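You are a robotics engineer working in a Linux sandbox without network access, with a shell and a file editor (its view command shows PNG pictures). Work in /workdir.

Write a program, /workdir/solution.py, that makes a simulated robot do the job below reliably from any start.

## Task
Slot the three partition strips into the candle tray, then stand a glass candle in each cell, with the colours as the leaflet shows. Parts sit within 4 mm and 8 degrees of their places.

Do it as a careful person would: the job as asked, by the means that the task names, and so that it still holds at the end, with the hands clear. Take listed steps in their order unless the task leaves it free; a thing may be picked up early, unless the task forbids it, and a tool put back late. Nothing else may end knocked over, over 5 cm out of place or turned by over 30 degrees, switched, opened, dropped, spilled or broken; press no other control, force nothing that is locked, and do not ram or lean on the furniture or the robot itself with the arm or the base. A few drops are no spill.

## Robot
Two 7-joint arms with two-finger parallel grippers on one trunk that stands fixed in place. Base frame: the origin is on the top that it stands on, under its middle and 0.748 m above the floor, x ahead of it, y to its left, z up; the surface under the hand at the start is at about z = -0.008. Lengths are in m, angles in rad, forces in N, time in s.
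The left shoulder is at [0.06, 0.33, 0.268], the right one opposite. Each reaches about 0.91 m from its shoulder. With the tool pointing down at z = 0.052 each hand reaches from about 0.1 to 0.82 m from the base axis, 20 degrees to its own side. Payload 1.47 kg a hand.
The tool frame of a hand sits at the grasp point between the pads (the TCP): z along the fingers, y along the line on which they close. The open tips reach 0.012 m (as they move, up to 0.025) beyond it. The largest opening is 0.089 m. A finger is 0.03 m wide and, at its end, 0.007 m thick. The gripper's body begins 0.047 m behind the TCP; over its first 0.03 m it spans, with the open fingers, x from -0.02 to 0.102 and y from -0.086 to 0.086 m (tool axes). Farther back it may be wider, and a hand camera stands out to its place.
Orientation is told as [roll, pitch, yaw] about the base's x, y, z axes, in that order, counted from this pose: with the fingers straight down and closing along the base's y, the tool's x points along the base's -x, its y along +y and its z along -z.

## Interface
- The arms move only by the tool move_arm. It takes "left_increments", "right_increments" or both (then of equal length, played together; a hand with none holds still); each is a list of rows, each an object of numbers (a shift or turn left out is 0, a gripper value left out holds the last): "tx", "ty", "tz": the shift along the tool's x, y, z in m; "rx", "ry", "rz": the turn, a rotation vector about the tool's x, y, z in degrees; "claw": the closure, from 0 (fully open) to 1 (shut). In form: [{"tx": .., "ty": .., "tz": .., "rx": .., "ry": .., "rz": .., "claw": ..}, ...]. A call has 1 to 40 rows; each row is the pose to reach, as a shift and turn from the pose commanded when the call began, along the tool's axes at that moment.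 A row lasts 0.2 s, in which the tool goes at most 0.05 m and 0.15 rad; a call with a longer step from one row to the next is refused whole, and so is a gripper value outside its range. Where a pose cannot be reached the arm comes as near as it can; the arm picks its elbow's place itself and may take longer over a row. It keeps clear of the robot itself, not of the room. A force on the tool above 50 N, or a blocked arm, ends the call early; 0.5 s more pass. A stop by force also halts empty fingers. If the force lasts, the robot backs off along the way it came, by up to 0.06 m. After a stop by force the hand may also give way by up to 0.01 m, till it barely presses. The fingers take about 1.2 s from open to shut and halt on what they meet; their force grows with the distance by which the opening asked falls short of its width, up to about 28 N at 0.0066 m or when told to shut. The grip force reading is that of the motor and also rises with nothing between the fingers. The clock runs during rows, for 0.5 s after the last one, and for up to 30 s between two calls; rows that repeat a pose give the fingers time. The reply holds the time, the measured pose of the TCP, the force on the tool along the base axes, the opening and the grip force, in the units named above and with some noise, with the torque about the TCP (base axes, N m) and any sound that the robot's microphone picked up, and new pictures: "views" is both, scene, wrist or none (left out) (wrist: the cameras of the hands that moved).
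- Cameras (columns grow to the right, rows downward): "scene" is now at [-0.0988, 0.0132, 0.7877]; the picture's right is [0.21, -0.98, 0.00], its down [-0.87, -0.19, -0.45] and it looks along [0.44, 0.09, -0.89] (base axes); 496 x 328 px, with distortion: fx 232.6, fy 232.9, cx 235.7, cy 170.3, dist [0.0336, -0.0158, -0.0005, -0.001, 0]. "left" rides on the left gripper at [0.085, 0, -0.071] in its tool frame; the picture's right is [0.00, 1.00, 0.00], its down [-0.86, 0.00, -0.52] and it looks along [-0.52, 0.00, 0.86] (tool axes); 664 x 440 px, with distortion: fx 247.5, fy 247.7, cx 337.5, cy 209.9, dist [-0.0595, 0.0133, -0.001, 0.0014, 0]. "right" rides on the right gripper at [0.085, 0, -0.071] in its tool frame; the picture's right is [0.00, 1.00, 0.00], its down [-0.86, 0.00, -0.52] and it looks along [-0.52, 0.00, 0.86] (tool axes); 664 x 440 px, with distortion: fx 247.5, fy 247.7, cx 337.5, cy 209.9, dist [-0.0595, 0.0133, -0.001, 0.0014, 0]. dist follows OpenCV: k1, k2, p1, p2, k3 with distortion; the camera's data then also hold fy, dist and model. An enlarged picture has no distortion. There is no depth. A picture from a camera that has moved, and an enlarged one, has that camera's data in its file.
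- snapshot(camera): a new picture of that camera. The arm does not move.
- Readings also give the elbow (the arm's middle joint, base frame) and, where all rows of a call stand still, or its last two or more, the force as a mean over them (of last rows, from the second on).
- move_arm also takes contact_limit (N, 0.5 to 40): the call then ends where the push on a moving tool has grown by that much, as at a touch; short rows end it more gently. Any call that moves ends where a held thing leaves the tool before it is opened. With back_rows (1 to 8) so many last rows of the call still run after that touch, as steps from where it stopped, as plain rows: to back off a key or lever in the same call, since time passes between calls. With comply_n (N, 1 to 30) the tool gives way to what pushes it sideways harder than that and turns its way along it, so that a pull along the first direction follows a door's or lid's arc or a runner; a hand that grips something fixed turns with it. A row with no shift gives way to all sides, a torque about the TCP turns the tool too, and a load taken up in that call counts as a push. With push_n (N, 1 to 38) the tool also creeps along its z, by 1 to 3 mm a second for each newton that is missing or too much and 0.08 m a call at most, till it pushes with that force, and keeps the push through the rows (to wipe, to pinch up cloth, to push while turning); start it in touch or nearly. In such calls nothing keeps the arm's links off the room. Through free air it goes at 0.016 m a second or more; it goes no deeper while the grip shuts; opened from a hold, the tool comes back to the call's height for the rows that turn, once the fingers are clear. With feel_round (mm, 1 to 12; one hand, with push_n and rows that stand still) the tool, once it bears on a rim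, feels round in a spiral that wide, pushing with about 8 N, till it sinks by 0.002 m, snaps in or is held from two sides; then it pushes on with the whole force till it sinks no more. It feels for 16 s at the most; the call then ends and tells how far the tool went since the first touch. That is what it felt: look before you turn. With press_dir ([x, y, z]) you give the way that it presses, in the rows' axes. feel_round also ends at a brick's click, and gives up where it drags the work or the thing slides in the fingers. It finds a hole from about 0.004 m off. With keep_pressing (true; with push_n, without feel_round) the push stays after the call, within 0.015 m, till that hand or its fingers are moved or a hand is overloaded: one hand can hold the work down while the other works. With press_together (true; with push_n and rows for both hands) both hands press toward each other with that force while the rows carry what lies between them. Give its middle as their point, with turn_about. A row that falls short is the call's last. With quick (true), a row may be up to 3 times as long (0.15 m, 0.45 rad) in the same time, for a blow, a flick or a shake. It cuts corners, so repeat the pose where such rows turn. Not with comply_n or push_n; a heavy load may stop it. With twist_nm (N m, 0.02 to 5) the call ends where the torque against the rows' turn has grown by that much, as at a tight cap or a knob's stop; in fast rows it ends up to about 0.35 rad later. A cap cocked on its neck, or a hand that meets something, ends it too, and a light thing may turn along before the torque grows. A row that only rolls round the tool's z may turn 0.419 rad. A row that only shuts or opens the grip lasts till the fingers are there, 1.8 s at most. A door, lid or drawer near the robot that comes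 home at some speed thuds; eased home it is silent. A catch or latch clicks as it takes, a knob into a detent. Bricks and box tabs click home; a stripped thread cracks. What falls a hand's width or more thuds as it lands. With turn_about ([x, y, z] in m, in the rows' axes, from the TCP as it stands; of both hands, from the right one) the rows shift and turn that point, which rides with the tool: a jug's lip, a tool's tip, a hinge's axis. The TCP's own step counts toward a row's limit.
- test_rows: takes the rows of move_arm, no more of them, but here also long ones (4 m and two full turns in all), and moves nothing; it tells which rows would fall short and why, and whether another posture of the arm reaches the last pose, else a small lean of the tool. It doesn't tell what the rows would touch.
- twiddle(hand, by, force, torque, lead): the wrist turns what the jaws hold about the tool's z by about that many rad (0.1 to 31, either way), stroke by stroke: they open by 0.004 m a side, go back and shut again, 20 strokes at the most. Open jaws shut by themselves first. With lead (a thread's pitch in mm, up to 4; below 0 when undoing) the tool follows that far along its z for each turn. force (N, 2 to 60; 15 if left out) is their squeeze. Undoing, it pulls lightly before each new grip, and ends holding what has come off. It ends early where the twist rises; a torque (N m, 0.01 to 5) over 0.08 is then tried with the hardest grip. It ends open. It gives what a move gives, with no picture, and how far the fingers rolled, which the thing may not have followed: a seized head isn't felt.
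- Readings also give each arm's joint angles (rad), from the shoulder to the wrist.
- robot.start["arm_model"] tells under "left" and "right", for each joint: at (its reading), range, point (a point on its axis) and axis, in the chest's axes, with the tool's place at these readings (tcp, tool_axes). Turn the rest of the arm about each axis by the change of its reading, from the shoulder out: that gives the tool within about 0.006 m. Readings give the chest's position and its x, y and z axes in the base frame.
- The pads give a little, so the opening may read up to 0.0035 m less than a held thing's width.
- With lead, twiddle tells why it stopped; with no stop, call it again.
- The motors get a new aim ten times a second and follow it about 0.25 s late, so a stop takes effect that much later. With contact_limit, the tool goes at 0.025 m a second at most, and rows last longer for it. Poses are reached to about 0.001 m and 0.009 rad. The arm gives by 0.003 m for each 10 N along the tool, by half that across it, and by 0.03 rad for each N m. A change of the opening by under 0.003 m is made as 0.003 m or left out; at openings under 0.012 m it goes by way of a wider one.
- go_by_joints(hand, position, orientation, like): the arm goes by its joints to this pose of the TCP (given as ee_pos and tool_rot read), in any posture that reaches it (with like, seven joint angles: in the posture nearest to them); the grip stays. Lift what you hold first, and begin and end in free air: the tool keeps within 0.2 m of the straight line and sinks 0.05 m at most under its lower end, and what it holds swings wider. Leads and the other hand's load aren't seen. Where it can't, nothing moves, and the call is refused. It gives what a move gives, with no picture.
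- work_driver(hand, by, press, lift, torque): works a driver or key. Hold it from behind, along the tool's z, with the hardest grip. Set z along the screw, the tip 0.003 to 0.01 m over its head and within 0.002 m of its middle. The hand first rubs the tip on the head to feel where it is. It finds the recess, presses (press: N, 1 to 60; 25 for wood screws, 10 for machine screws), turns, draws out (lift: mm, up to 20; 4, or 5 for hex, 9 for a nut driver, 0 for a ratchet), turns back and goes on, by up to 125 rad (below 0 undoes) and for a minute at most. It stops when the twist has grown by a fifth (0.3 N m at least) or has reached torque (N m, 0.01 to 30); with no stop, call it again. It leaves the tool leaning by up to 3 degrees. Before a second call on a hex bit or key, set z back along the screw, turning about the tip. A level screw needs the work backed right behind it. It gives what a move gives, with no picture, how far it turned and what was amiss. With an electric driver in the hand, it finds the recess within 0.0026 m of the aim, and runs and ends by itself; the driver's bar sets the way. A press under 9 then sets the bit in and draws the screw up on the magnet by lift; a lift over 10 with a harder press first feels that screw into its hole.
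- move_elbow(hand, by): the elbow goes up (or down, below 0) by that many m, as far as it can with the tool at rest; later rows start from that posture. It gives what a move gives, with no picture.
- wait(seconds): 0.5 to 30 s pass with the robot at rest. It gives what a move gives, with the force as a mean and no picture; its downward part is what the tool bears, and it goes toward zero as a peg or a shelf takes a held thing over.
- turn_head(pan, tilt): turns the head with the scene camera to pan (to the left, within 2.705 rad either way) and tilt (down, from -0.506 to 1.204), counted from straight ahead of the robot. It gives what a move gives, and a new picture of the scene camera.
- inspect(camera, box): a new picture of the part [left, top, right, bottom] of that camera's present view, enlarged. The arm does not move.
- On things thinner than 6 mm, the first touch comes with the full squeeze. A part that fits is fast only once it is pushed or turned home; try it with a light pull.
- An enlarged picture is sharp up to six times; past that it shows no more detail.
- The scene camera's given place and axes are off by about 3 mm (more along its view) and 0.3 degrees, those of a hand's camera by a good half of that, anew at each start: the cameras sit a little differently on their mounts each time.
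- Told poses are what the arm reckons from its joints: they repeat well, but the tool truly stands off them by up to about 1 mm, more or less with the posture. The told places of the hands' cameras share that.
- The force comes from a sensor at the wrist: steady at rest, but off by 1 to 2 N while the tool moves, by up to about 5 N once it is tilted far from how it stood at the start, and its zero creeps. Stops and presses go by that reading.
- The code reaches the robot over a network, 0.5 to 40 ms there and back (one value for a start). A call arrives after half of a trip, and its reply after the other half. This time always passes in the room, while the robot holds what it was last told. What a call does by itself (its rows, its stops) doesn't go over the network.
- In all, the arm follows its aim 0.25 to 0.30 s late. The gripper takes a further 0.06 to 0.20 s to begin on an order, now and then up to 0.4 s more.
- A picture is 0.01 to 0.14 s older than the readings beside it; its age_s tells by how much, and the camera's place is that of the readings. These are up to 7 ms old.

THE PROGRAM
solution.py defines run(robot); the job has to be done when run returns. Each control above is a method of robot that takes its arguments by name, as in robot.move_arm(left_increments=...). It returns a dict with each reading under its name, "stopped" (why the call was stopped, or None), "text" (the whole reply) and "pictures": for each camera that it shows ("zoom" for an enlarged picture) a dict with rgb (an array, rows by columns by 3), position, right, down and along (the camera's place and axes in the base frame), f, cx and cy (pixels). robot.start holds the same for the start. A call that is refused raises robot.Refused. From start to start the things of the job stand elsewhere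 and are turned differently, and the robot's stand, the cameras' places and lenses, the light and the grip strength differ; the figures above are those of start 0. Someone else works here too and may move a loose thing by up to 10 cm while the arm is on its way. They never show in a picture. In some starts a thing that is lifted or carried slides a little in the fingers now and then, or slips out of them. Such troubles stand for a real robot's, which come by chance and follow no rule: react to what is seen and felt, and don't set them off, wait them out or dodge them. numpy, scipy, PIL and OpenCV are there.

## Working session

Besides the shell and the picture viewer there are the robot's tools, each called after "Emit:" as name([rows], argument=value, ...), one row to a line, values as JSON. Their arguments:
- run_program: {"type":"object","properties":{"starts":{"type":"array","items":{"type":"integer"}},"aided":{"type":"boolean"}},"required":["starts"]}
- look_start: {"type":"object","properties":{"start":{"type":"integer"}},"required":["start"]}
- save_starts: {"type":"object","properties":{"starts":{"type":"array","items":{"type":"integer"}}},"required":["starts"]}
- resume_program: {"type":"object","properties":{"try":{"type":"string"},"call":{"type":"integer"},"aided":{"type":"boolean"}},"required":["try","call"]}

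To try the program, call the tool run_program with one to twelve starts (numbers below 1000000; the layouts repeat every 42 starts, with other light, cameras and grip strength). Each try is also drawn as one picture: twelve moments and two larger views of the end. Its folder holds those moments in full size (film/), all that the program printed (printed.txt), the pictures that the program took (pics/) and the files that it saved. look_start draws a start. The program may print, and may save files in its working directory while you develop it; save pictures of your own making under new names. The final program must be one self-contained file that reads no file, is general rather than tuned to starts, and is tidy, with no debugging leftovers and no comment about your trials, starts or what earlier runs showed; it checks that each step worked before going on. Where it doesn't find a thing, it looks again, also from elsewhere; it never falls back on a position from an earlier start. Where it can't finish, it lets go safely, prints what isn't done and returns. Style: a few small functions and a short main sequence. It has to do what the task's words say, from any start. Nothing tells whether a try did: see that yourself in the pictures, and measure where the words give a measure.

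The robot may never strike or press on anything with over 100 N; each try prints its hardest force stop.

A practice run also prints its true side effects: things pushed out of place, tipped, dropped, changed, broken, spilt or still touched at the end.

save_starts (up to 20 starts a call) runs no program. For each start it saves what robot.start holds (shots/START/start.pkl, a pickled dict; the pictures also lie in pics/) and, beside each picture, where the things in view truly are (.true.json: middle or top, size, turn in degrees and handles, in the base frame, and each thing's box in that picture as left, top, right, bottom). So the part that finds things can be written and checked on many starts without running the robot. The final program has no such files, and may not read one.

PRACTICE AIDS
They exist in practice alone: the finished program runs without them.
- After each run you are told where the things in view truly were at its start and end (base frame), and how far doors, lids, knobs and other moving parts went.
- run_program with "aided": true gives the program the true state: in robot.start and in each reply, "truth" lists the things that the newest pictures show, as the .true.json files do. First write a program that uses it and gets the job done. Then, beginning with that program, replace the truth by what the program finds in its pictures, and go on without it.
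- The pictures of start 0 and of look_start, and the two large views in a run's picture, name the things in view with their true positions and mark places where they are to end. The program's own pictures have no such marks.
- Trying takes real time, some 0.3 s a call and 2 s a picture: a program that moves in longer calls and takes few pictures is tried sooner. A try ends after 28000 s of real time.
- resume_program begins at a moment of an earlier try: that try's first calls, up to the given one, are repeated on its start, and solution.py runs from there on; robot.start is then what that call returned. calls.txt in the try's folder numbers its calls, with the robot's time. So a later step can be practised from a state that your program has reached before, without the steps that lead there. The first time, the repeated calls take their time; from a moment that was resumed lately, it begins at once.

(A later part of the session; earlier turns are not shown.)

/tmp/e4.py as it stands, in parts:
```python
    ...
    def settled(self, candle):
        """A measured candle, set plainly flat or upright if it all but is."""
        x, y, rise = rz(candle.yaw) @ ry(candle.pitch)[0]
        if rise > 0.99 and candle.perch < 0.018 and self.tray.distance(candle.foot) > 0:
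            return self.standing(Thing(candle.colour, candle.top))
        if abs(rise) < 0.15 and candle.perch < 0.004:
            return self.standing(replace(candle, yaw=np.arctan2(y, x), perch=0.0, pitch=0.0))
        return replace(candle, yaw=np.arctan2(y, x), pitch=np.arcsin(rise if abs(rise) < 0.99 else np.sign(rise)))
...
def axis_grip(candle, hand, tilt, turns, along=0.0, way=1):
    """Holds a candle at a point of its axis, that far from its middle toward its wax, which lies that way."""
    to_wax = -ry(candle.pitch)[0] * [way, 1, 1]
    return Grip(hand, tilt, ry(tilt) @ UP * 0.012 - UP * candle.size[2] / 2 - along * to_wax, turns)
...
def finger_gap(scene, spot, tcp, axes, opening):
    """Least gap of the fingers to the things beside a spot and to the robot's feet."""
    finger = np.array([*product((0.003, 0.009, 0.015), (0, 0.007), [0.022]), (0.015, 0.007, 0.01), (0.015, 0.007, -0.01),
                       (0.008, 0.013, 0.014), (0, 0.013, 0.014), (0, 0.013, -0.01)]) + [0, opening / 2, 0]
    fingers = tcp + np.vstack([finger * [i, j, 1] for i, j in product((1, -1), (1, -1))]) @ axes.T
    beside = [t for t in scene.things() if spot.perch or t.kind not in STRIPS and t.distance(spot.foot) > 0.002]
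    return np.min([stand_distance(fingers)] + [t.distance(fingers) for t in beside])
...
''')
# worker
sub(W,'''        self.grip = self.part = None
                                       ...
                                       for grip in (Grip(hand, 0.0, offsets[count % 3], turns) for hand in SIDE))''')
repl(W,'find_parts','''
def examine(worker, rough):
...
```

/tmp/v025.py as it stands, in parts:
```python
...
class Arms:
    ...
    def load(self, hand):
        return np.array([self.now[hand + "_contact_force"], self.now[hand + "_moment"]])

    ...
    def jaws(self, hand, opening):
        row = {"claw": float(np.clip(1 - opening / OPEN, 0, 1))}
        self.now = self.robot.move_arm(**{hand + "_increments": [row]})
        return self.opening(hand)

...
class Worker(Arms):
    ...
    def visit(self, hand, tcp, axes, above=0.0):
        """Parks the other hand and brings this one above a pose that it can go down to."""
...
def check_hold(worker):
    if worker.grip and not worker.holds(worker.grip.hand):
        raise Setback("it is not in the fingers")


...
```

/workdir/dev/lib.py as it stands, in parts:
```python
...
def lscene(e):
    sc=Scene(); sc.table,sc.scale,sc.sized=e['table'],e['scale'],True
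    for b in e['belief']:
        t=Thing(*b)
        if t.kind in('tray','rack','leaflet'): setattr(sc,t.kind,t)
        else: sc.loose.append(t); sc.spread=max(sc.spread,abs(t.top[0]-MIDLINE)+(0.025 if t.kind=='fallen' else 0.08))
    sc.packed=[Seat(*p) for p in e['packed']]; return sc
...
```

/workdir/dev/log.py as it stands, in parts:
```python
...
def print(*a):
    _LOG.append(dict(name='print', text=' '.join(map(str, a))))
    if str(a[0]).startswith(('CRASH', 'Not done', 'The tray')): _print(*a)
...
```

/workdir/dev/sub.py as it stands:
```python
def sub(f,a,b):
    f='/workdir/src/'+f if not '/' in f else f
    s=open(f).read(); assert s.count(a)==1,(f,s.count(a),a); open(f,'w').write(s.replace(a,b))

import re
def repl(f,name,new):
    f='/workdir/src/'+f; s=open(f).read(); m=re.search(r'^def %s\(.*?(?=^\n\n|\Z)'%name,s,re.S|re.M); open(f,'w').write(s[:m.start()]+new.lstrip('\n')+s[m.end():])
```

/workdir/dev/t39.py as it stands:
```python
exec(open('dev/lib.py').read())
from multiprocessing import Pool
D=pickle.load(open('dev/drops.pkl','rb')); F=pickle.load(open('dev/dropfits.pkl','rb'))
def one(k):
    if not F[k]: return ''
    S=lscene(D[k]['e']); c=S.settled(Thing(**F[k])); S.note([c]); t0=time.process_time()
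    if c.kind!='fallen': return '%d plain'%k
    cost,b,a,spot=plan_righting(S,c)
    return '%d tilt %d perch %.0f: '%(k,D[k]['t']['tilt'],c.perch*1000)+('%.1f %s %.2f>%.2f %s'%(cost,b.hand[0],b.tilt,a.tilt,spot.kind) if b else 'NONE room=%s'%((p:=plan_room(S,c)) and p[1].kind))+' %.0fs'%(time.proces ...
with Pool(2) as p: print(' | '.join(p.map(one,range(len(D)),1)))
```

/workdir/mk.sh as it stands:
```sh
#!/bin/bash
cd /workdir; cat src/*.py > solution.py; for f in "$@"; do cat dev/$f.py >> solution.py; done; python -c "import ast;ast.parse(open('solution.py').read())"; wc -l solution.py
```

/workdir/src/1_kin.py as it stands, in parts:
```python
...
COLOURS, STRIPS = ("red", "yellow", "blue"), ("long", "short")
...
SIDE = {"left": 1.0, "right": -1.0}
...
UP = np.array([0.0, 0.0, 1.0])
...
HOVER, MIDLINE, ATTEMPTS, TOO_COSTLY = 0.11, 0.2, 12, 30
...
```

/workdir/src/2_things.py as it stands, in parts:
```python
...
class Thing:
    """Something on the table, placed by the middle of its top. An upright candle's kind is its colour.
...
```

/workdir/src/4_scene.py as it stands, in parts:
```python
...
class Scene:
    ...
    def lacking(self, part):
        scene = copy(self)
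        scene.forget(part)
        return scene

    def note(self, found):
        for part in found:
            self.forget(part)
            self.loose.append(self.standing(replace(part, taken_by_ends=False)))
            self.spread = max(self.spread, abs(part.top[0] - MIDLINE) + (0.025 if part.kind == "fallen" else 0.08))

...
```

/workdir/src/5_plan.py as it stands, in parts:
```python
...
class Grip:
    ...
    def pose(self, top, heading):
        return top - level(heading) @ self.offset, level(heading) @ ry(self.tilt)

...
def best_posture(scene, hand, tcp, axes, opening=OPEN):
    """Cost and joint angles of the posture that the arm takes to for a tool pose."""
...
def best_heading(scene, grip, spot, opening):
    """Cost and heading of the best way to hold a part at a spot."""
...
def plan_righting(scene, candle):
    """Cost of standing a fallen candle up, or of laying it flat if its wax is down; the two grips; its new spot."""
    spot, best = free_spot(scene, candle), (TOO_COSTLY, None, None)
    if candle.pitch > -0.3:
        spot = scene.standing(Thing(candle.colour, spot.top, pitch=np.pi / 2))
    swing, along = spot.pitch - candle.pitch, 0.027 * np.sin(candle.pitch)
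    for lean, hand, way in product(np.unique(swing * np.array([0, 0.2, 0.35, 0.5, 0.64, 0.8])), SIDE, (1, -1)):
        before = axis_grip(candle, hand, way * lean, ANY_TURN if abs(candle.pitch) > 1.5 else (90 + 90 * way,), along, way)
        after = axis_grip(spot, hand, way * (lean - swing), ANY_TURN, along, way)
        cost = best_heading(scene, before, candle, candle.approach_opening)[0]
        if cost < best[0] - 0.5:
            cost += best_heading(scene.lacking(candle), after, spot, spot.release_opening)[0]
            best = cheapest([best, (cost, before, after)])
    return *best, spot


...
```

```bash
cd /workdir; wc -l src/7_worker.py; cp bak/src025/7_worker.py src/; python - <<'E'
s=open('dev/sub.py').read().replace("open(f,'w').write(s[:m.start()]","assert m,name; open(f,'w').write(s[:m.start()]"); open('dev/sub.py','w').write(s)
s=open('/tmp/e4.py').read(); head=s[:s.index("sub(K,")]; rest=s[s.index('# worker'):].replace("repl(W,'find_parts'","repl(J,'find_parts'"); exec(head+rest)
E
grep -n "glassy\|back_colours\|headed_to_wax\|middle_grip" src/*.py; ./mk.sh; cat > dev/t40.py <<'E'
exec(open('dev/lib.py').read())
D=pickle.load(open('dev/drops.pkl','rb')); F=pickle.load(open('dev/dropfits.pkl','rb'))
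for k in map(int,sys.argv[1:]):
    S=lscene(D[k]['e']); c=S.settled(Thing(**F[k])); S.note([c]); S2=S.lacking(c); print(k,c.top.round(3),np.degrees([c.yaw,c.pitch]).round(),'spread',S.spread)
    for lean,way in product((0,.3,.6),(1,-1)):
        out=[]
        for hand in SIDE:
            g=axis_grip(c,hand,way*lean,(90+90*way,),.027*np.sin(c.pitch),way); tcp,axes=g.pose(c.top,c.yaw+np.radians(90+90*way))
            out.append('%.1f'%best_posture(S2,hand,tcp,axes,c.approach_opening)[0])
        print('  ',lean,way,'gap %.1f'%(1000*finger_gap(S2,c,tcp,axes,c.approach_opening)),out,end='')
    print()
E
python dev/t40.py 0 4 11 13 27 30
```

```text
0 src/7_worker.py
1470 solution.py
0 [0.23 0.19 0.08] [-18.  43.] spread 0.37
   0 1 gap -5.6 ['0.9', '0.0']   0 -1 gap -5.6 ['0.9', '0.0']   0.3 1 gap -2.5 ['0.3', '0.1']   0.3 -1 gap -2.5 ['0.0', '0.0']   0.6 1 gap -2.2 ['0.8', '0.1']   0.6 -1 gap -2.2 ['0.3', '0.0']
4 [0.18 0.3  0.06] [-174.  -28.] spread 0.37
   0 1 gap -0.3 ['inf', '2.8']   0 -1 gap -0.3 ['inf', '55.1']   0.3 1 gap -3.8 ['inf', '59.6']   0.3 -1 gap -3.8 ['inf', '65.5']   0.6 1 gap -3.7 ['inf', '77.8']   0.6 -1 gap -3.7 ['inf', '77.7']
11 [0.23 0.33 0.08] [-145.   90.] spread 0.37
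   0 1 gap 51.8 ['inf', '0.2']   0 -1 gap 51.8 ['inf', '2.0']   0.3 1 gap 47.8 ['inf', '3.3']   0.3 -1 gap 47.8 ['inf', '4.1']   0.6 1 gap 45.0 ['inf', '38.1']   0.6 -1 gap 45.0 ['inf', '38.1']
13 [0.62 0.54 0.04] [-37.   0.] spread 0.44207403503039727
   0 1 gap 307.8 ['105.4', 'inf']   0 -1 gap 307.8 ['218.9', 'inf']   0.3 1 gap 303.8 ['170.8', 'inf']   0.3 -1 gap 303.8 ['375.7', 'inf']   0.6 1 gap 301.1 ['392.7', 'inf']   0.6 -1 gap 301.1 ['466.6', 'inf']
27 [0.43 0.15 0.04] [-91.   0.] spread 0.37
   0 1 gap 5.4 ['36.7', '36.7']   0 -1 gap 5.4 ['36.7', '36.8']   0.3 1 gap 4.4 ['37.9', '37.9']   0.3 -1 gap 4.4 ['37.9', '37.9']   0.6 1 gap 3.4 ['42.6', '42.6']   0.6 -1 gap 3.4 ['42.6', '42.6']
30 [ 0.53 -0.24  0.04] [30.  0.] spread 0.37
   0 1 gap 51.8 ['inf', '66.4']   0 -1 gap 51.8 ['inf', '226.9']   0.3 1 gap 49.5 ['inf', '151.9']   0.3 -1 gap 49.5 ['inf', '339.0']   0.6 1 gap 47.3 ['inf', '227.5']   0.6 -1 gap 47.3 ['inf', '419.2']
```

```bash
cd /workdir; python - <<'E'
import sys; sys.path.insert(0,'dev')
from sub import *
sub('5_plan.py','0.027 * np.sin(candle.pitch)','0.028 * np.clip(1.5 * candle.pitch, -1, 1)')
E
python dev/t39.py | tr '|' '\n' | grep NONE | tr '\n' ' '; cat > dev/x5.py <<'E'

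# ---- dev: let candles fall on and beside the tray to practise the recovery; strips are held off centre
_place, _dropped, _grips_for = place, set(), grips_for
def grips_for(part, hand, tilt):
    return _grips_for(part, hand, tilt)[part.kind in STRIPS:]
def place(worker, seat):
    scene, grip = worker.scene, worker.grip; k = len(scene.packed); rng = np.random.default_rng(int(abs(scene.table) * 1e8) + k)
    if k >= 3 and k not in _dropped and (k + int(abs(scene.table) * 1e7)) % 2:
        _dropped.add(k)
        spot = replace(seat, x=seat.x + rng.uniform(-.9, .9), y=seat.y + rng.uniform(-.9, .9)).place(scene.tray)
        tcp, axes = grip.pose(spot.top + HOVER * UP, best_heading(scene, grip, replace(spot, top=spot.top + HOVER * UP), spot.width)[1])
        worker.visit(grip.hand, tcp, axes); worker.jaws(grip.hand, 0.07); worker.jaws(grip.hand, 0.0); print('DEV dropped', seat)
        check_hold(worker)
    _place(worker, seat)
E
./mk.sh x5 log
```

```text
 4 tilt 117 perch 17: NONE room=None 4s   11 tilt 0 perch 31: NONE room=fallen 3s   13 tilt 90 perch 0: NONE room=fallen 2s   20 tilt 90 perch 0: NONE room=fallen 4s   26 tilt 90 perch 0: NONE room=fallen 3s   27 tilt 90 perch 0: NONE room=fallen 3s   30 tilt 90 perch 0: NONE room=fallen 3s  1516 solution.py
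```

Emit:
run_program(starts=[30,37,40,1,2,6], aided=true)

```text
start 30: the program ran to its end; ended at 778 s after 545 calls; force stops 0; side effects: none; picture: runs/029_start30/film.png
truly, at the start (base frame, m): candle tray middle [0.261, 0.089, 0.016], turned -87.0 degrees; long partition strip middle [0.083, 0.033, 0.025], turned 84.0 degrees; short partition strip middle [0.159, 0.025, 0.025], turned 84.0 degrees; short partition strip middle [0.121, 0.029, 0.025], turned 84.0 degrees; glass candle middle [0.365, 0.467, 0.03], turned 140.0 degrees; glass candle middle [0.278, 0.285, 0.03], turned -36.0 degrees; glass candle middle [0.171, 0.602, 0.03], turned -133.0 degrees; glass candle middle [0.147, 0.445, 0.03], turned -98.0 degrees; glass candle middle [0.308, 0.38, 0.03], turned -156.0 degrees; glass candle middle [0.102, 0.208, 0.03], turned -77.0 degrees
truly, at the end (base frame, m): candle tray middle [0.261, 0.09, 0.016], turned -87.0 degrees; long partition strip middle [0.262, 0.091, 0.023], turned 93.0 degrees; short partition strip middle [0.263, 0.064, 0.023], turned 3.0 degrees; short partition strip middle [0.26, 0.117, 0.023], turned 3.0 degrees; glass candle middle [0.238, 0.034, 0.034], turned 23.0 degrees; glass candle middle [0.235, 0.088, 0.034], turned -133.0 degrees; glass candle middle [0.291, 0.037, 0.034], turned -128.0 degrees; glass candle middle [0.232, 0.142, 0.034], turned 142.0 degrees; glass candle middle [0.288, 0.09, 0.034], turned -169.0 degrees; glass candle middle [0.285, 0.144, 0.034], turned 30.0 degrees
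The tray is packed.
colours yrbybr table -0.0027 scale 0.9581 real 807 cpu 51

start 37: the program ran to its end; ended at 1052 s after 728 calls; force stops 0; side effects: none; picture: runs/029_start37/film.png
truly, at the start (base frame, m): candle tray middle [0.191, 0.08, 0.015], turned 170.0 degrees; long partition strip middle [0.316, 0.344, 0.025], turned -94.0 degrees; short partition strip middle [0.234, 0.35, 0.025], turned -94.0 degrees; short partition strip middle [0.275, 0.347, 0.025], turned -94.0 degrees; glass candle middle [0.074, -0.197, 0.031], turned 5.0 degrees; glass candle middle [0.26, -0.078, 0.031], turned 109.0 degrees; glass candle middle [0.386, 0.08, 0.031], turned 153.0 degrees; glass candle middle [0.348, -0.092, 0.031], turned 6.0 degrees; glass candle middle [0.124, -0.077, 0.031], turned -130.0 degrees; glass candle middle [0.326, -0.18, 0.031], turned -99.0 degrees; leaflet middle [0.577, 0.025, 0.123], turned -93.0 degrees
truly, at the end (base frame, m): candle tray middle [0.192, 0.08, 0.015], turned 170.0 degrees; long partition strip middle [0.191, 0.079, 0.023], turned 170.0 degrees; short partition strip middle [0.219, 0.075, 0.023], turned -100.0 degrees; short partition strip middle [0.164, 0.084, 0.023], turned -100.0 degrees; glass candle middle [0.242, 0.041, 0.035], turned -110.0 degrees; glass candle middle [0.186, 0.049, 0.035], turned 131.0 degrees; glass candle middle [0.254, 0.098, 0.035], turned -156.0 degrees; glass candle middle [0.131, 0.06, 0.035], turned -168.0 degrees; glass candle middle [0.197, 0.107, 0.035], turned 131.0 degrees; glass candle middle [0.141, 0.117, 0.035], turned 73.0 degrees; partition strip carton middle [0.666, -0.415, 0.06], turned -90.0 degrees
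The tray is packed.
colours yrbybr table -0.0046 scale 1.0257 real 1045 cpu 60

start 40: the program ran to its end; ended at 853 s after 582 calls; force stops 0; side effects: none; picture: runs/029_start40/film.png
truly, at the start (base frame, m): candle tray middle [0.378, 0.01, 0.013], turned -156.0 degrees; long partition strip middle [0.334, 0.238, 0.023], turned -95.0 degrees; short partition strip middle [0.256, 0.244, 0.023], turned -95.0 degrees; short partition strip middle [0.295, 0.241, 0.023], turned -95.0 degrees; glass candle middle [0.151, -0.257, 0.028], turned 111.0 degrees; glass candle middle [0.191, -0.133, 0.028], turned 108.0 degrees; glass candle middle [0.049, -0.201, 0.028], turned -101.0 degrees; glass candle middle [0.386, -0.141, 0.028], turned -112.0 degrees; glass candle middle [0.245, -0.222, 0.028], turned 145.0 degrees; glass candle middle [0.133, -0.039, 0.028], turned 58.0 degrees; leaflet middle [0.617, 0.037, 0.118], turned -94.0 degrees; partition strip carton middle [0.675, -0.526, 0.066], turned -91.0 degrees
truly, at the end (base frame, m): candle tray middle [0.378, 0.008, 0.013], turned -156.0 degrees; long partition strip middle [0.378, 0.007, 0.021], turned -156.0 degrees; short partition strip middle [0.353, -0.003, 0.021], turned -66.0 degrees; short partition strip middle [0.402, 0.019, 0.021], turned -66.0 degrees; glass candle middle [0.439, 0.004, 0.032], turned -122.0 degrees; glass candle middle [0.367, 0.033, 0.032], turned -24.0 degrees; glass candle middle [0.417, 0.055, 0.032], turned 156.0 degrees; glass candle middle [0.34, -0.039, 0.032], turned -28.0 degrees; glass candle middle [0.39, -0.017, 0.032], turned 169.0 degrees; glass candle middle [0.318, 0.011, 0.032], turned 49.0 degrees; partition strip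 carton middle [0.675, -0.526, 0.066], turned -91.0 degrees
The tray is packed.
colours yrbybr table -0.0044 scale 0.9693 real 888 cpu 53

start 1: the program ran to its end; ended at 1369 s after 1197 calls; force stops 0; side effects: none; picture: runs/029_start1/film.png
truly, at the start (base frame, m): candle tray middle [0.213, 0.169, 0.014], turned -17.0 degrees; long partition strip middle [0.295, 0.393, 0.024], turned -92.0 degrees; short partition strip middle [0.215, 0.396, 0.024], turned -92.0 degrees; short partition strip middle [0.255, 0.395, 0.024], turned -92.0 degrees; glass candle middle [0.142, -0.07, 0.029], turned -2.0 degrees; glass candle middle [0.229, -0.031, 0.029], turned -163.0 degrees; glass candle middle [0.335, -0.155, 0.029], turned 36.0 degrees; glass candle middle [0.097, -0.223, 0.029], turned -22.0 degrees; glass candle middle [0.315, 0.02, 0.029], turned 167.0 degrees; glass candle middle [0.375, 0.128, 0.029], turned -102.0 degrees; leaflet middle [0.59, 0.167, 0.126], turned -108.0 degrees; partition strip carton middle [0.672, -0.353, 0.067], turned -88.0 degrees
truly, at the end (base frame, m): candle tray middle [0.213, 0.169, 0.014], turned -16.0 degrees; long partition strip middle [0.213, 0.168, 0.022], turned 164.0 degrees; short partition strip middle [0.186, 0.176, 0.022], turned -106.0 degrees; short partition strip middle [0.24, 0.161, 0.022], turned -106.0 degrees; glass candle middle [0.151, -0.13, 0.019], turned 161.0 degrees; glass candle middle [0.205, 0.142, 0.033], turned -150.0 degrees; glass candle middle [0.153, 0.158, 0.033], turned 163.0 degrees; glass candle middle [0.097, -0.223, 0.029], turned -22.0 degrees; glass candle middle [0.172, 0.286, 0.018], turned -144.0 degrees; glass candle middle [0.258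, 0.127, 0.033], turned 17.0 degrees; partition strip carton middle [0.672, -0.353, 0.067], turned -88.0 degrees
Not done: yellow candle at (0, -0.5), blue candle at (-1, -0.5), red candle at (1, -0.5)
colours yrbybr table -0.0049 scale 0.9971 real 1420 cpu 181

start 2: the program ran to its end; ended at 1318 s after 945 calls; force stops 0; side effects: none; picture: runs/029_start2/film.png
truly, at the start (base frame, m): candle tray middle [0.275, 0.057, 0.017], turned -84.0 degrees; long partition strip middle [0.288, 0.297, 0.027], turned -91.0 degrees; short partition strip middle [0.208, 0.299, 0.027], turned -91.0 degrees; short partition strip middle [0.248, 0.298, 0.027], turned -91.0 degrees; glass candle middle [0.397, 0.024, 0.032], turned 123.0 degrees; glass candle middle [0.151, -0.223, 0.032], turned -155.0 degrees; glass candle middle [0.299, -0.177, 0.032], turned -146.0 degrees; glass candle middle [0.127, -0.012, 0.032], turned 144.0 degrees; glass candle middle [0.15, -0.098, 0.032], turned 71.0 degrees; glass candle middle [0.371, 0.263, 0.032], turned -75.0 degrees; leaflet middle [0.563, 0.052, 0.132], turned -95.0 degrees
truly, at the end (base frame, m): candle tray middle [0.275, 0.058, 0.017], turned -84.0 degrees; long partition strip middle [0.275, 0.059, 0.025], turned -84.0 degrees; short partition strip middle [0.272, 0.086, 0.025], turned -174.0 degrees; short partition strip middle [0.278, 0.031, 0.025], turned -174.0 degrees; glass candle middle [0.253, 0.0, 0.036], turned 84.0 degrees; glass candle middle [0.301, 0.063, 0.036], turned -170.0 degrees; glass candle middle [0.241, 0.11, 0.036], turned -81.0 degrees; glass candle middle [0.309, 0.007, 0.036], turned -54.0 degrees; glass candle middle [0.248, 0.056, 0.036], turned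 -28.0 degrees; glass candle middle [0.296, 0.116, 0.036], turned 6.0 degrees; partition strip carton middle [0.67, -0.447, 0.065], turned -87.0 degrees
The tray is packed.
colours yrbybr table -0.0016 scale 0.9973 real 1340 cpu 90

start 6: the program ran to its end; ended at 585 s after 532 calls; force stops 0; side effects: none; picture: runs/029_start6/film.png
truly, at the start (base frame, m): candle tray middle [0.329, -0.11, 0.013], turned -8.0 degrees; long partition strip middle [0.294, 0.237, 0.023], turned -93.0 degrees; short partition strip middle [0.213, 0.24, 0.023], turned -93.0 degrees; short partition strip middle [0.253, 0.238, 0.023], turned -93.0 degrees; glass candle middle [0.179, -0.21, 0.028], turned 30.0 degrees; glass candle middle [0.138, 0.039, 0.028], turned 33.0 degrees; glass candle middle [0.271, -0.279, 0.028], turned 176.0 degrees; glass candle middle [0.106, -0.093, 0.028], turned 175.0 degrees; glass candle middle [0.184, -0.077, 0.028], turned 141.0 degrees; glass candle middle [0.073, -0.199, 0.028], turned 149.0 degrees; leaflet middle [0.566, 0.039, 0.127], turned -98.0 degrees; partition strip carton middle [0.659, -0.516, 0.068], turned -89.0 degrees
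truly, at the end (base frame, m): candle tray middle [0.324, -0.107, 0.013], turned -8.0 degrees; long partition strip middle [0.324, -0.106, 0.021], turned 172.0 degrees; short partition strip middle [0.351, -0.11, 0.021], turned -98.0 degrees; short partition strip middle [0.297, -0.103, 0.021], turned -98.0 degrees; glass candle middle [0.377, -0.14, 0.053], turned 36.0 degrees; glass candle middle [0.138, 0.039, 0.028], turned 33.0 degrees; glass candle middle [0.271, -0.279, 0.028], turned 176.0 degrees; glass candle middle [0.106, -0.093, 0.028], turned 175.0 degrees; glass candle middle [0.321, -0.135, 0.032], turned 148.0 degrees; glass candle middle [0.067, -0.217, 0.028], turned 154.0 degrees; partition strip carton middle [0.659, -0.516, 0.068], turned -89.0 degrees
Not done: red candle at (-1, 0.5), blue candle at (1, 0.5), yellow candle at (0, -0.5), blue candle at (-1, -0.5), red candle at (1, -0.5)
colours yrbybr table -0.0057 scale 1.0000 real 679 cpu 98
```

```bash
cd /workdir && ls src dev runs | head -150 && wc -l src/*.py && cat mk.sh
```

```text
dev:
aided.py
aidedcal.py
cal.pkl
common.py
dropfits.pkl
drops.pkl
grid.py
hues.pkl
kin.py
leaf.py
lib.py
log.py
mkres.py
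mkset.py
mont.py
ov.py
p1_arms.py
p2_things.py
p3_plan.py
r14.pkl
r18.pkl
racklooks.pkl
rep.py
res.py
sh.py
sub.py
surveys.pkl
t1.py
t10.py
t11.py
t12.py
t13.py
t14.py
t15.py
t16.py
t17.py
t18.py
t19.py
t2.py
t20.py
t21.py
t22.py
t23.py
t24.py
t25.py
t26.py
t27.py
t3.py
t30.py
t31.py
t32.py
t33.py
t34.py
t35.py
t36.py
t37.py
t38.py
t39.py
t4.py
t40.py
t5.py
t6.py
t7.py
t8.py
t9.py
t_cal.py
t_col.py
t_disc.py
t_f2.py
t_fing.py
t_fing2.py
t_loc.py
t_plan.py
t_rack.py
t_show.py
tr.py
v0.py
v1.py
wax.pkl
x1.py
x2.py
x3.py
x4.py
x5.py
xlib.py
zero.py

runs:
002_start1
004_start0
005_start0
006_start15
007_start1
008_start0
009_start1
009_start12
009_start15
009_start16
009_start18
009_start3
009_start7
009_start8
010_start14
010_start20
010_start23
010_start29
010_start5
011_start0
011_start1
011_start3
011_start7
012_start0
012_start1
012_start16
012_start3
012_start7
012_start8
013_start3
014_start3
015_start3
016_start10
016_start11
016_start12
016_start13
016_start14
016_start2
016_start3
016_start4
016_start5
016_start6
016_start7
016_start9
017_start10
017_start12
017_start13
017_start14
017_start15
017_start17
017_start18
017_start19
017_start20
017_start9
018_start15
018_start21
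018_start22
018_start23
018_start24
018_start25
019_start0
  184 src/1_kin.py
  111 src/2_things.py
  403 src/3_vision.py
  131 src/4_scene.py
  170 src/5_plan.py
   68 src/6_motion.py
  128 src/7_worker.py
  275 src/8_job.py
 1470 total
#!/bin/bash
cd /workdir; cat src/*.py > solution.py; for f in "$@"; do cat dev/$f.py >> solution.py; done; python -c "import ast;ast.parse(open('solution.py').read())"; wc -l solution.py
```

```bash
cd /workdir && cat src/8_job.py src/7_worker.py
```

```text
def learn_job(worker):
    """Finds the tray, reads the leaflet and measures the parts."""
    scene = worker.scene
    scene.tray = None
    if not survey(worker, lambda: scene.tray and scene.colours):
        raise Setback("the leaflet can't be read" if scene.tray else "the tray isn't found")
    size_up(worker)
    survey(worker, lambda: scene.rack and len(scene.parts(*COLOURS)) >= len(CELLS))


def look_in_rack(worker, kind):
    """Notes the strips of a kind in the rack. Unless some are seen, the rack counts as not found."""
    scene = worker.scene
    rack, scene.rack = scene.rack, None
    view = worker.look(hover_over(worker, rack, HOVER + 0.04))
    scene.rack = rack
    strips = find_strips(view, scene.locate("rack", view) or rack, kind)
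    scene.note(strips[:1 if kind == "long" else 2])
    if not strips:
        scene.rack = None


def examine(worker, rough):
    """Looks at a fallen or stray candle from several sides. Notes and gives it as it rests, if it is there."""
    scene, hand = worker.scene, hover_over(worker, rough, HOVER + 0.02)
    (tcp, axes), views = worker.aim[hand], [worker.look(hand)]
    for step in ((0.06, 0, 0), (-0.05, 0.09, 0), (-0.05, -0.09, 0)):
        if worker.visit(hand, tcp + axes @ step, axes):
            views.append(worker.look(hand))
    scene.forget(rough)
    candle = find_askew(rough, [scene.unexplained(view, rough.colour) for view in views])
    if candle:
        scene.note([candle := scene.settled(candle)])
    return candle


def find_stray(worker, colour):
    """Examines glass of a colour that the last view shows where no candle is known, and tells whether it is one."""
    scene = worker.scene
    patches = glass_patches(scene.unexplained(worker.last_view, colour), scene.lying(colour, perch=0.03), 0.3)
    return any(examine(worker, patch.candle) for patch in patches if scene.bulk_distance(patch.candle.top) > 0)


def find_parts(worker, kind):
    """The loose parts of a kind. If none is known they are searched for; a dropped candle is stood on the table."""
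    scene = worker.scene
    if kind in STRIPS and not scene.parts(kind) and survey(worker, lambda: scene.rack):
        look_in_rack(worker, kind)
    if kind in COLOURS:
        if worker.attempt:
            find_stray(worker, kind)
        survey(worker, lambda: scene.parts(kind) or scene.fallen(kind) or find_stray(worker, kind))
        for candle in scene.fallen(kind):
            if candle.perch or not scene.parts(kind):
                stand_up(worker, candle)
    if not scene.parts(kind):
        raise Setback("no such part stands ready")
    return scene.parts(kind)


# ------------------------------------------------------------------ handling

def approach(worker, grip, mark, spot_at, opening, clearance):
    """Brings the hand just above a spot that goes with a mark, which it keeps in sight in case it is moved.

    Gives the mark as last seen and the hand's pose at the spot.
    """
    scene, hand = worker.scene, grip.hand
    for _ in range(5):
        cost, heading = best_heading(scene, grip, spot_at(mark), opening)
        if cost > TOO_COSTLY:
            break
        tcp, axes = grip.pose(spot_at(mark).top, heading)
        lowest = 0.0 if worker.grip else clearance
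        there = worker.visit(hand, tcp + lowest * UP, axes, HOVER - lowest)
        check_hold(worker)
        if not there:
            continue
        expected, mark = mark, scene.refresh(mark, worker.look(hand))
        if not mark:
            scene.refused.append((hand, tcp, axes))
            raise Setback(f"the {NAMES[expected.kind]} isn't seen where it was")
        spot = spot_at(mark)
        tcp, axes = grip.pose(spot.top, heading + mark.yaw - expected.yaw)
        if spot.apart(spot_at(expected)) < 0.012 and finger_gap(scene, spot, tcp, axes, opening) > 0.001:
            worker.line(hand, tcp + clearance * UP, axes)
            view = scene.bare(worker.look(hand), mark)
            check_hold(worker)
            again = fit(mark, view, 0.001)
            if again.score > -0.05 and spot_at(again.thing).apart(spot) < 0.0025:
                mark = scene.standing(again.thing) if again and again.score > 0.1 else mark
                return mark, *grip.pose(spot_at(mark).top, heading + mark.yaw - expected.yaw)
    raise Setback(f"the {hand} hand doesn't get to the {NAMES[mark.kind]}")


def check_hold(worker):
    if worker.grip and not worker.holds(worker.grip.hand):
        raise Setback("it is not in the fingers")


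def pick(worker, grip, part):
    """Takes hold of a part and lifts it."""
    hand, clearance = grip.hand, 0.075 if part.kind == "fallen" else 0.04
    part, tcp, axes = approach(worker, grip, part, lambda mark: mark, part.approach_opening, clearance)
    worker.jaws(hand, part.approach_opening)
    if not worker.can_reach(hand, tcp, axes):
        worker.scene.refused.append((hand, tcp, axes))
        raise Setback(f"the {hand} hand doesn't get down to it")
    if not worker.line(hand, tcp, axes, contact_limit=6):
        worker.scene.refused += [(either, tcp, axes) for either in SIDE]
        raise Setback("the fingers met something on the way down")
    miss = (tcp - worker.pose(hand)[0]) @ axes @ ry(-grip.tilt) * [1, 0, 1]
    if abs(worker.jaws(hand, 0.0) - part.width) > 0.004:
        worker.jaws(hand, worker.opening(hand) + 0.01)
        raise Setback("the fingers didn't close on it")
    worker.scene.forget(part)
    worker.grip, worker.part = replace(grip, offset=grip.offset + miss), part
    check_hold(worker)
    worker.shift(hand, HOVER * UP, step=0.015)
    check_hold(worker)


def lower(worker, tcp, axes):
    """Lowers the held part gently, and tells whether it got down, allowing for a slide in the fingers.

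    Where it catches, it is eased the way that it is pushed, and away from the end that bears.
    """
    hand, reach, aim = worker.grip.hand, worker.part.size[0] / 2, tcp[:2]
    step, slide = (0.0008, 0.012) if worker.part.kind in STRIPS else (0.0016, 0.022)
    free = worker.load(hand)
    for _ in range(14):
        depth = max(worker.aim[hand][0][2] - 39 * step, tcp[2] - 0.005)
        clear = worker.line(hand, np.r_[aim, depth], axes, step, contact_limit=3)
        if worker.pose(hand)[0][2] < tcp[2] + (0.0 if clear else slide):
            return True
        if not worker.holds(hand) or "blocked" in str(worker.now["stopped"]) or norm(aim - tcp[:2]) > 0.005:
            break
        if worker.now["stopped"]:
            worker.shift(hand, -0.0008 * UP)
            force, moment = worker.load(hand) - free
            aim = worker.aim[hand][0][:2]
            if force[2] > 0.8:
                aim = aim + (0.002 * force - 0.0009 * np.cross(UP, moment) / reach)[:2] / max(force[2], 1.5)
                worker.shift(hand, 0.003 * UP)
                worker.line(hand, np.r_[aim, worker.aim[hand][0][2]], axes)
    return False


def let_go(worker):
    hand, worker.grip = worker.grip.hand, None
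    worker.jaws(hand, worker.part.release_opening)
    worker.rise(hand)


def press_home(worker, hand, strip):
    """Presses a strip's middle down with the shut fingertips, and tells whether it is home."""
    tcp, axes = worker.aim[hand]
    home = strip.top - FINGER_TIP * axes[:, 2] + 0.015 * abs(axes[2, 0]) * UP
    worker.jaws(hand, 0.0)
    worker.line(hand, home + (BITE["short"] + 0.01) * UP, axes)
    worker.line(hand, home - 0.005 * UP, axes, step=0.0015, contact_limit=8)
    proud = worker.pose(hand)[0][2] - home[2]
    worker.line(hand, tcp, axes)
    return proud < 0.003


def place(worker, seat):
    """Puts the held part into its seat; a short strip as far as the fingers clear the long one."""
    def spot_at(tray):
        spot = seat.place(tray)
        return replace(spot, top=spot.top + (seat.kind == "short") * BITE["short"] * UP)

    _, tcp, axes = approach(worker, worker.grip, worker.scene.tray, spot_at, worker.part.release_opening,
                            {"long": 0.05, "short": 0.042}.get(seat.kind, 0.057))
    if not lower(worker, tcp, axes):
        raise Setback("it doesn't go in")
    let_go(worker)


def is_seated(worker, seat, hand):
    """Checks from above that a seat is filled, and a strip's also by touch."""
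    view = worker.look(hand)
    tray = worker.scene.locate("tray", view) or worker.scene.tray
    if seat.kind in STRIPS:
        return is_card(seat.place(tray), view) and press_home(worker, hand, seat.place(tray))
    candle = confirm(seat.place(tray), view)
    return bool(candle) and candle.apart(seat.place(tray)) < 0.006


def put_down(worker, spot):
    """Sets the held part down at a spot, or else right below, and lets go."""
    scene, grip, hand = worker.scene, worker.grip, worker.grip.hand
    for _ in range(4):
        tcp, axes = grip.pose(spot.top, best_heading(scene, grip, spot, spot.width)[1])
        if not worker.holds(hand) or worker.visit(hand, tcp, axes, HOVER):
            break
    else:
        tcp, axes = np.r_[worker.aim[hand][0][:2], tcp[2]], worker.aim[hand][1]
    if worker.holds(hand) and lower(worker, tcp, axes):
        scene.note([spot])
    let_go(worker)
    glance(worker, hand)


def make_room(worker, part):
    """Frees a part that can't be handled where it is, by moving it or a candle beside it to a free spot."""
    scene = worker.scene
    if plan := plan_room(scene, part):
        grip, candle, spot = plan
        pick(worker, grip, candle)
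        put_down(worker, spot)
        raise Setback("a candle had to be moved first")
    scene.refused = []
    scene.forget(part)
    glance(worker, hover_over(worker, part))
    raise Setback("no hand can take it there")


def stand_up(worker, candle):
    """Stands a fallen candle on a free spot; one with its wax down is first laid flat."""
    candle = examine(worker, candle)
    if candle and candle.kind == "fallen":
        _, before, after, spot = plan_righting(worker.scene, candle)
        if not before:
            make_room(worker, candle)
        pick(worker, before, candle)
        worker.grip, worker.part = after, spot
        put_down(worker, spot)


def pack(worker, seat):
    """Fetches the handiest part for a seat and puts it in, unless an earlier attempt turns out to have done so."""
    scene = worker.scene
    if not (seat in scene.tried and is_seated(worker, seat, hover_over(worker, seat.place(scene.tray)))):
        _, grip, part = cheapest((*plan_transfer(scene, part, seat.place(scene.tray)), part)
                                 for part in find_parts(worker, seat.kind))
        if not grip:
            make_room(worker, part)
        pick(worker, grip, part)
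        scene.tried.append(seat)
        place(worker, seat)
        if not is_seated(worker, seat, grip.hand):
            raise Setback("it isn't seen in its seat")
    scene.packed.append(seat)


def persist(step, worker, *details):
    """Tries a step several times, and tells whether it worked."""
    for attempt in range(ATTEMPTS):
        worker.attempt = attempt
        try:
            step(worker, *details)
            return True
        except (Setback, worker.robot.Refused) as setback:
            print("Trying again:", *details, setback)
            if worker.grip:
                put_down(worker, worker.part)
    return False


def run(robot):
    worker = Worker(robot)
    get_ready(worker)
    if not persist(learn_job, worker):
        return print("Not done: nothing is packed.")
    seats = [Seat("long", "tray", 0, 0),
             Seat("short", "tray", -0.5, 0, np.pi / 2), Seat("short", "tray", 0.5, 0, np.pi / 2)]
    seats += [Seat(colour, "tray", *cell) for colour, cell in zip(worker.scene.colours, CELLS)]
    while seats and persist(pack, worker, seats[0]):
        seats.pop(0)
    for hand in SIDE:
        worker.park(hand)
    print("Not done: " + ", ".join(map(str, seats)) if seats else "The tray is packed.")


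class Worker(Arms):
    """The robot with what it knows of the scene, of its cameras and of the part in its hand."""

    def __init__(self, robot):
        super().__init__(robot)
        self.scene, self.fix = Scene(), {"scene": np.zeros(6)}
        self.grip = self.part = self.last_view = None
        self.attempt = 0

    def holds(self, hand):
        return bool(self.grip and self.grip.hand == hand and "left the tool" not in str(self.now.get("stopped"))
                    and self.opening(hand) > max(0.4 * self.part.width, self.part.width - 0.007))

    def rise(self, hand, height=0.16):
        if (lift := height - self.pose(hand)[0][2]) > 0.02:
            self.shift(hand, lift * UP, step=0.015)

    def travel(self, hand, q, pose=None):
        """Takes an arm to a posture, on a route clear of all that is known."""
        self.rise(hand)
        load = [(0, 0, 0.055, 0.024)] * self.holds(hand)
        *stops, _ = route(self.scene, hand, self.joints(hand), q, np.vstack([hand_shape(self.opening(hand)), *load]))
        return all(self.hop(hand, stop) for stop in stops) and self.hop(hand, q, pose)

    def park(self, hand):
        return norm(self.pose(hand)[0] - link_frames(hand, PARKED)[-1][0]) < 0.01 or self.travel(hand, PARKED)

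    def visit(self, hand, tcp, axes, above=0.0):
        """Parks the other hand and brings this one above a pose that it can go down to with its present opening."""
        cost, q = best_posture(self.scene, hand, tcp + above * UP, axes)
        there = (cost < TOO_COSTLY and self.park(other(hand)) and self.travel(hand, q, (tcp + above * UP, axes))
                 and self.can_reach(hand, tcp, axes))
        if not there:
            self.scene.refused.append((hand, tcp, axes))
        return there

    def look(self, camera):
        """A new view, without the hand that carries the camera and what that holds. An empty hand opens for it."""
        if camera in SIDE and not self.grip and self.opening(camera) < OPEN - 0.005:
            self.jaws(camera, OPEN)
        view = View(self.robot.snapshot(camera=camera)["pictures"][camera], self.fix[camera])
        if camera in SIDE:
            load = [self.grip.held(self.part, *self.pose(camera)).corners()] if self.holds(camera) else []
            view = view.without(hand_bodies(*self.pose(camera), self.opening(camera)) + load)
        self.last_view = view
        return view


# ------------------------------------------------------------------- looking

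def get_ready(worker):
    """Raises and parks the hands, and on the way finds how their cameras sit."""
    for hand in SIDE:
        shots = [(worker.robot.start["pictures"][hand], *worker.pose(hand))]
        worker.rise(hand, 0.34)
        shots.append((worker.robot.snapshot(camera=hand)["pictures"][hand], *worker.pose(hand)))
        worker.fix[hand] = camera_fix(shots)
    for hand in (*SIDE, *SIDE):
        worker.park(hand)
    worker.now = worker.robot.turn_head(pan=0.0, tilt=1.15)


def read_leaflet(worker, camera, view, leaflet):
    """The colours of the cells, from an enlarged picture of the leaflet's view from above, or None."""
    corners = view.project(panel_points(leaflet, rectangle(4.0, 3.0)[:, 0, :2])).clip(0, view.rgb.shape[1::-1])
    box = [int(edge) for edge in (*corners.min(0), *corners.max(0))]
    zoom = View(worker.robot.inspect(camera=camera, box=box)["pictures"]["zoom"], worker.fix[camera])
    leaflet = find_leaflet(zoom, pale_discs(zoom), worker.scene.table)
    colours = leaflet and read_colours(zoom, leaflet)
    return colours if colours and all(colours) else None


def glance(worker, camera):
    view = worker.look(camera)
    if (leaflet := worker.scene.take_in(view)) and not worker.scene.colours:
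        worker.scene.colours = read_leaflet(worker, camera, view, leaflet)
    return view


def survey(worker, found):
    """Looks from one place after another until something is found, and tells whether it was.

    Later attempts begin elsewhere, lest one view mislead them all.
    """
    places = [("scene", None)] + [(hand, place) for place in VIEWPOINTS for hand in ("right", "left")]
    for camera, place in places[worker.attempt // 2:] + places[:worker.attempt // 2]:
        if found():
            break
        if place:
            x, y, heading = np.array(place) * [1, SIDE[camera], SIDE[camera]]
            ready = worker.visit(camera, np.array([x, y, 0.3]), level(np.radians(heading)))
        else:
            ready = all(worker.park(hand) for hand in SIDE)
        if ready:
            glance(worker, camera)
    return found()


def hover_over(worker, thing, height=HOVER):
    """Brings whichever hand is best placed above a thing, a little elsewhere at each attempt, and tells which."""
    offsets = np.array([(0, 0, 0), (-0.03, 0.02, 0.03), (0.02, -0.02, 0.05)]) + height * UP
    turns = () if thing.kind in STRIPS else ANY_TURN
    for count in range(worker.attempt, worker.attempt + 6):
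        cost, heading, grip = cheapest((*best_heading(worker.scene, grip, thing, OPEN), grip)
                                       for grip in (Grip(hand, 0.0, offsets[count % 3], turns) for hand in SIDE))
        if cost < TOO_COSTLY and worker.visit(grip.hand, *grip.pose(thing.top, heading)):
            return grip.hand
    raise Setback(f"no hand gets above the {NAMES[thing.kind]}")


def size_up(worker):
    """Finds the table's height and the parts' scale from how large the tray looks from two heights."""
    scene, hand, looks = worker.scene, hover_over(worker, worker.scene.tray), []
    for height in (0.0, 0.33):
        worker.rise(hand, height)
        view = worker.look(hand)
        if not scene.locate("tray", view):
            raise Setback("the tray isn't seen from above")
        tray = fit(scene.tray, scene.bare(view, scene.tray), growth=0.05).thing
        looks.append((view.place[2], (view.place[2] - tray.top[2]) / tray.scale))
    (near, seems_near), (far, seems_far) = looks
    scale = (far - near) / (seems_far - seems_near)
    if not abs(scale - scene.scale) < 0.06:
        raise Setback("two looks at the tray disagree")
    scene.resize(view.place[2] - scale * (seems_far + SIZE["tray"][2]), scale)
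    glance(worker, hand)
```

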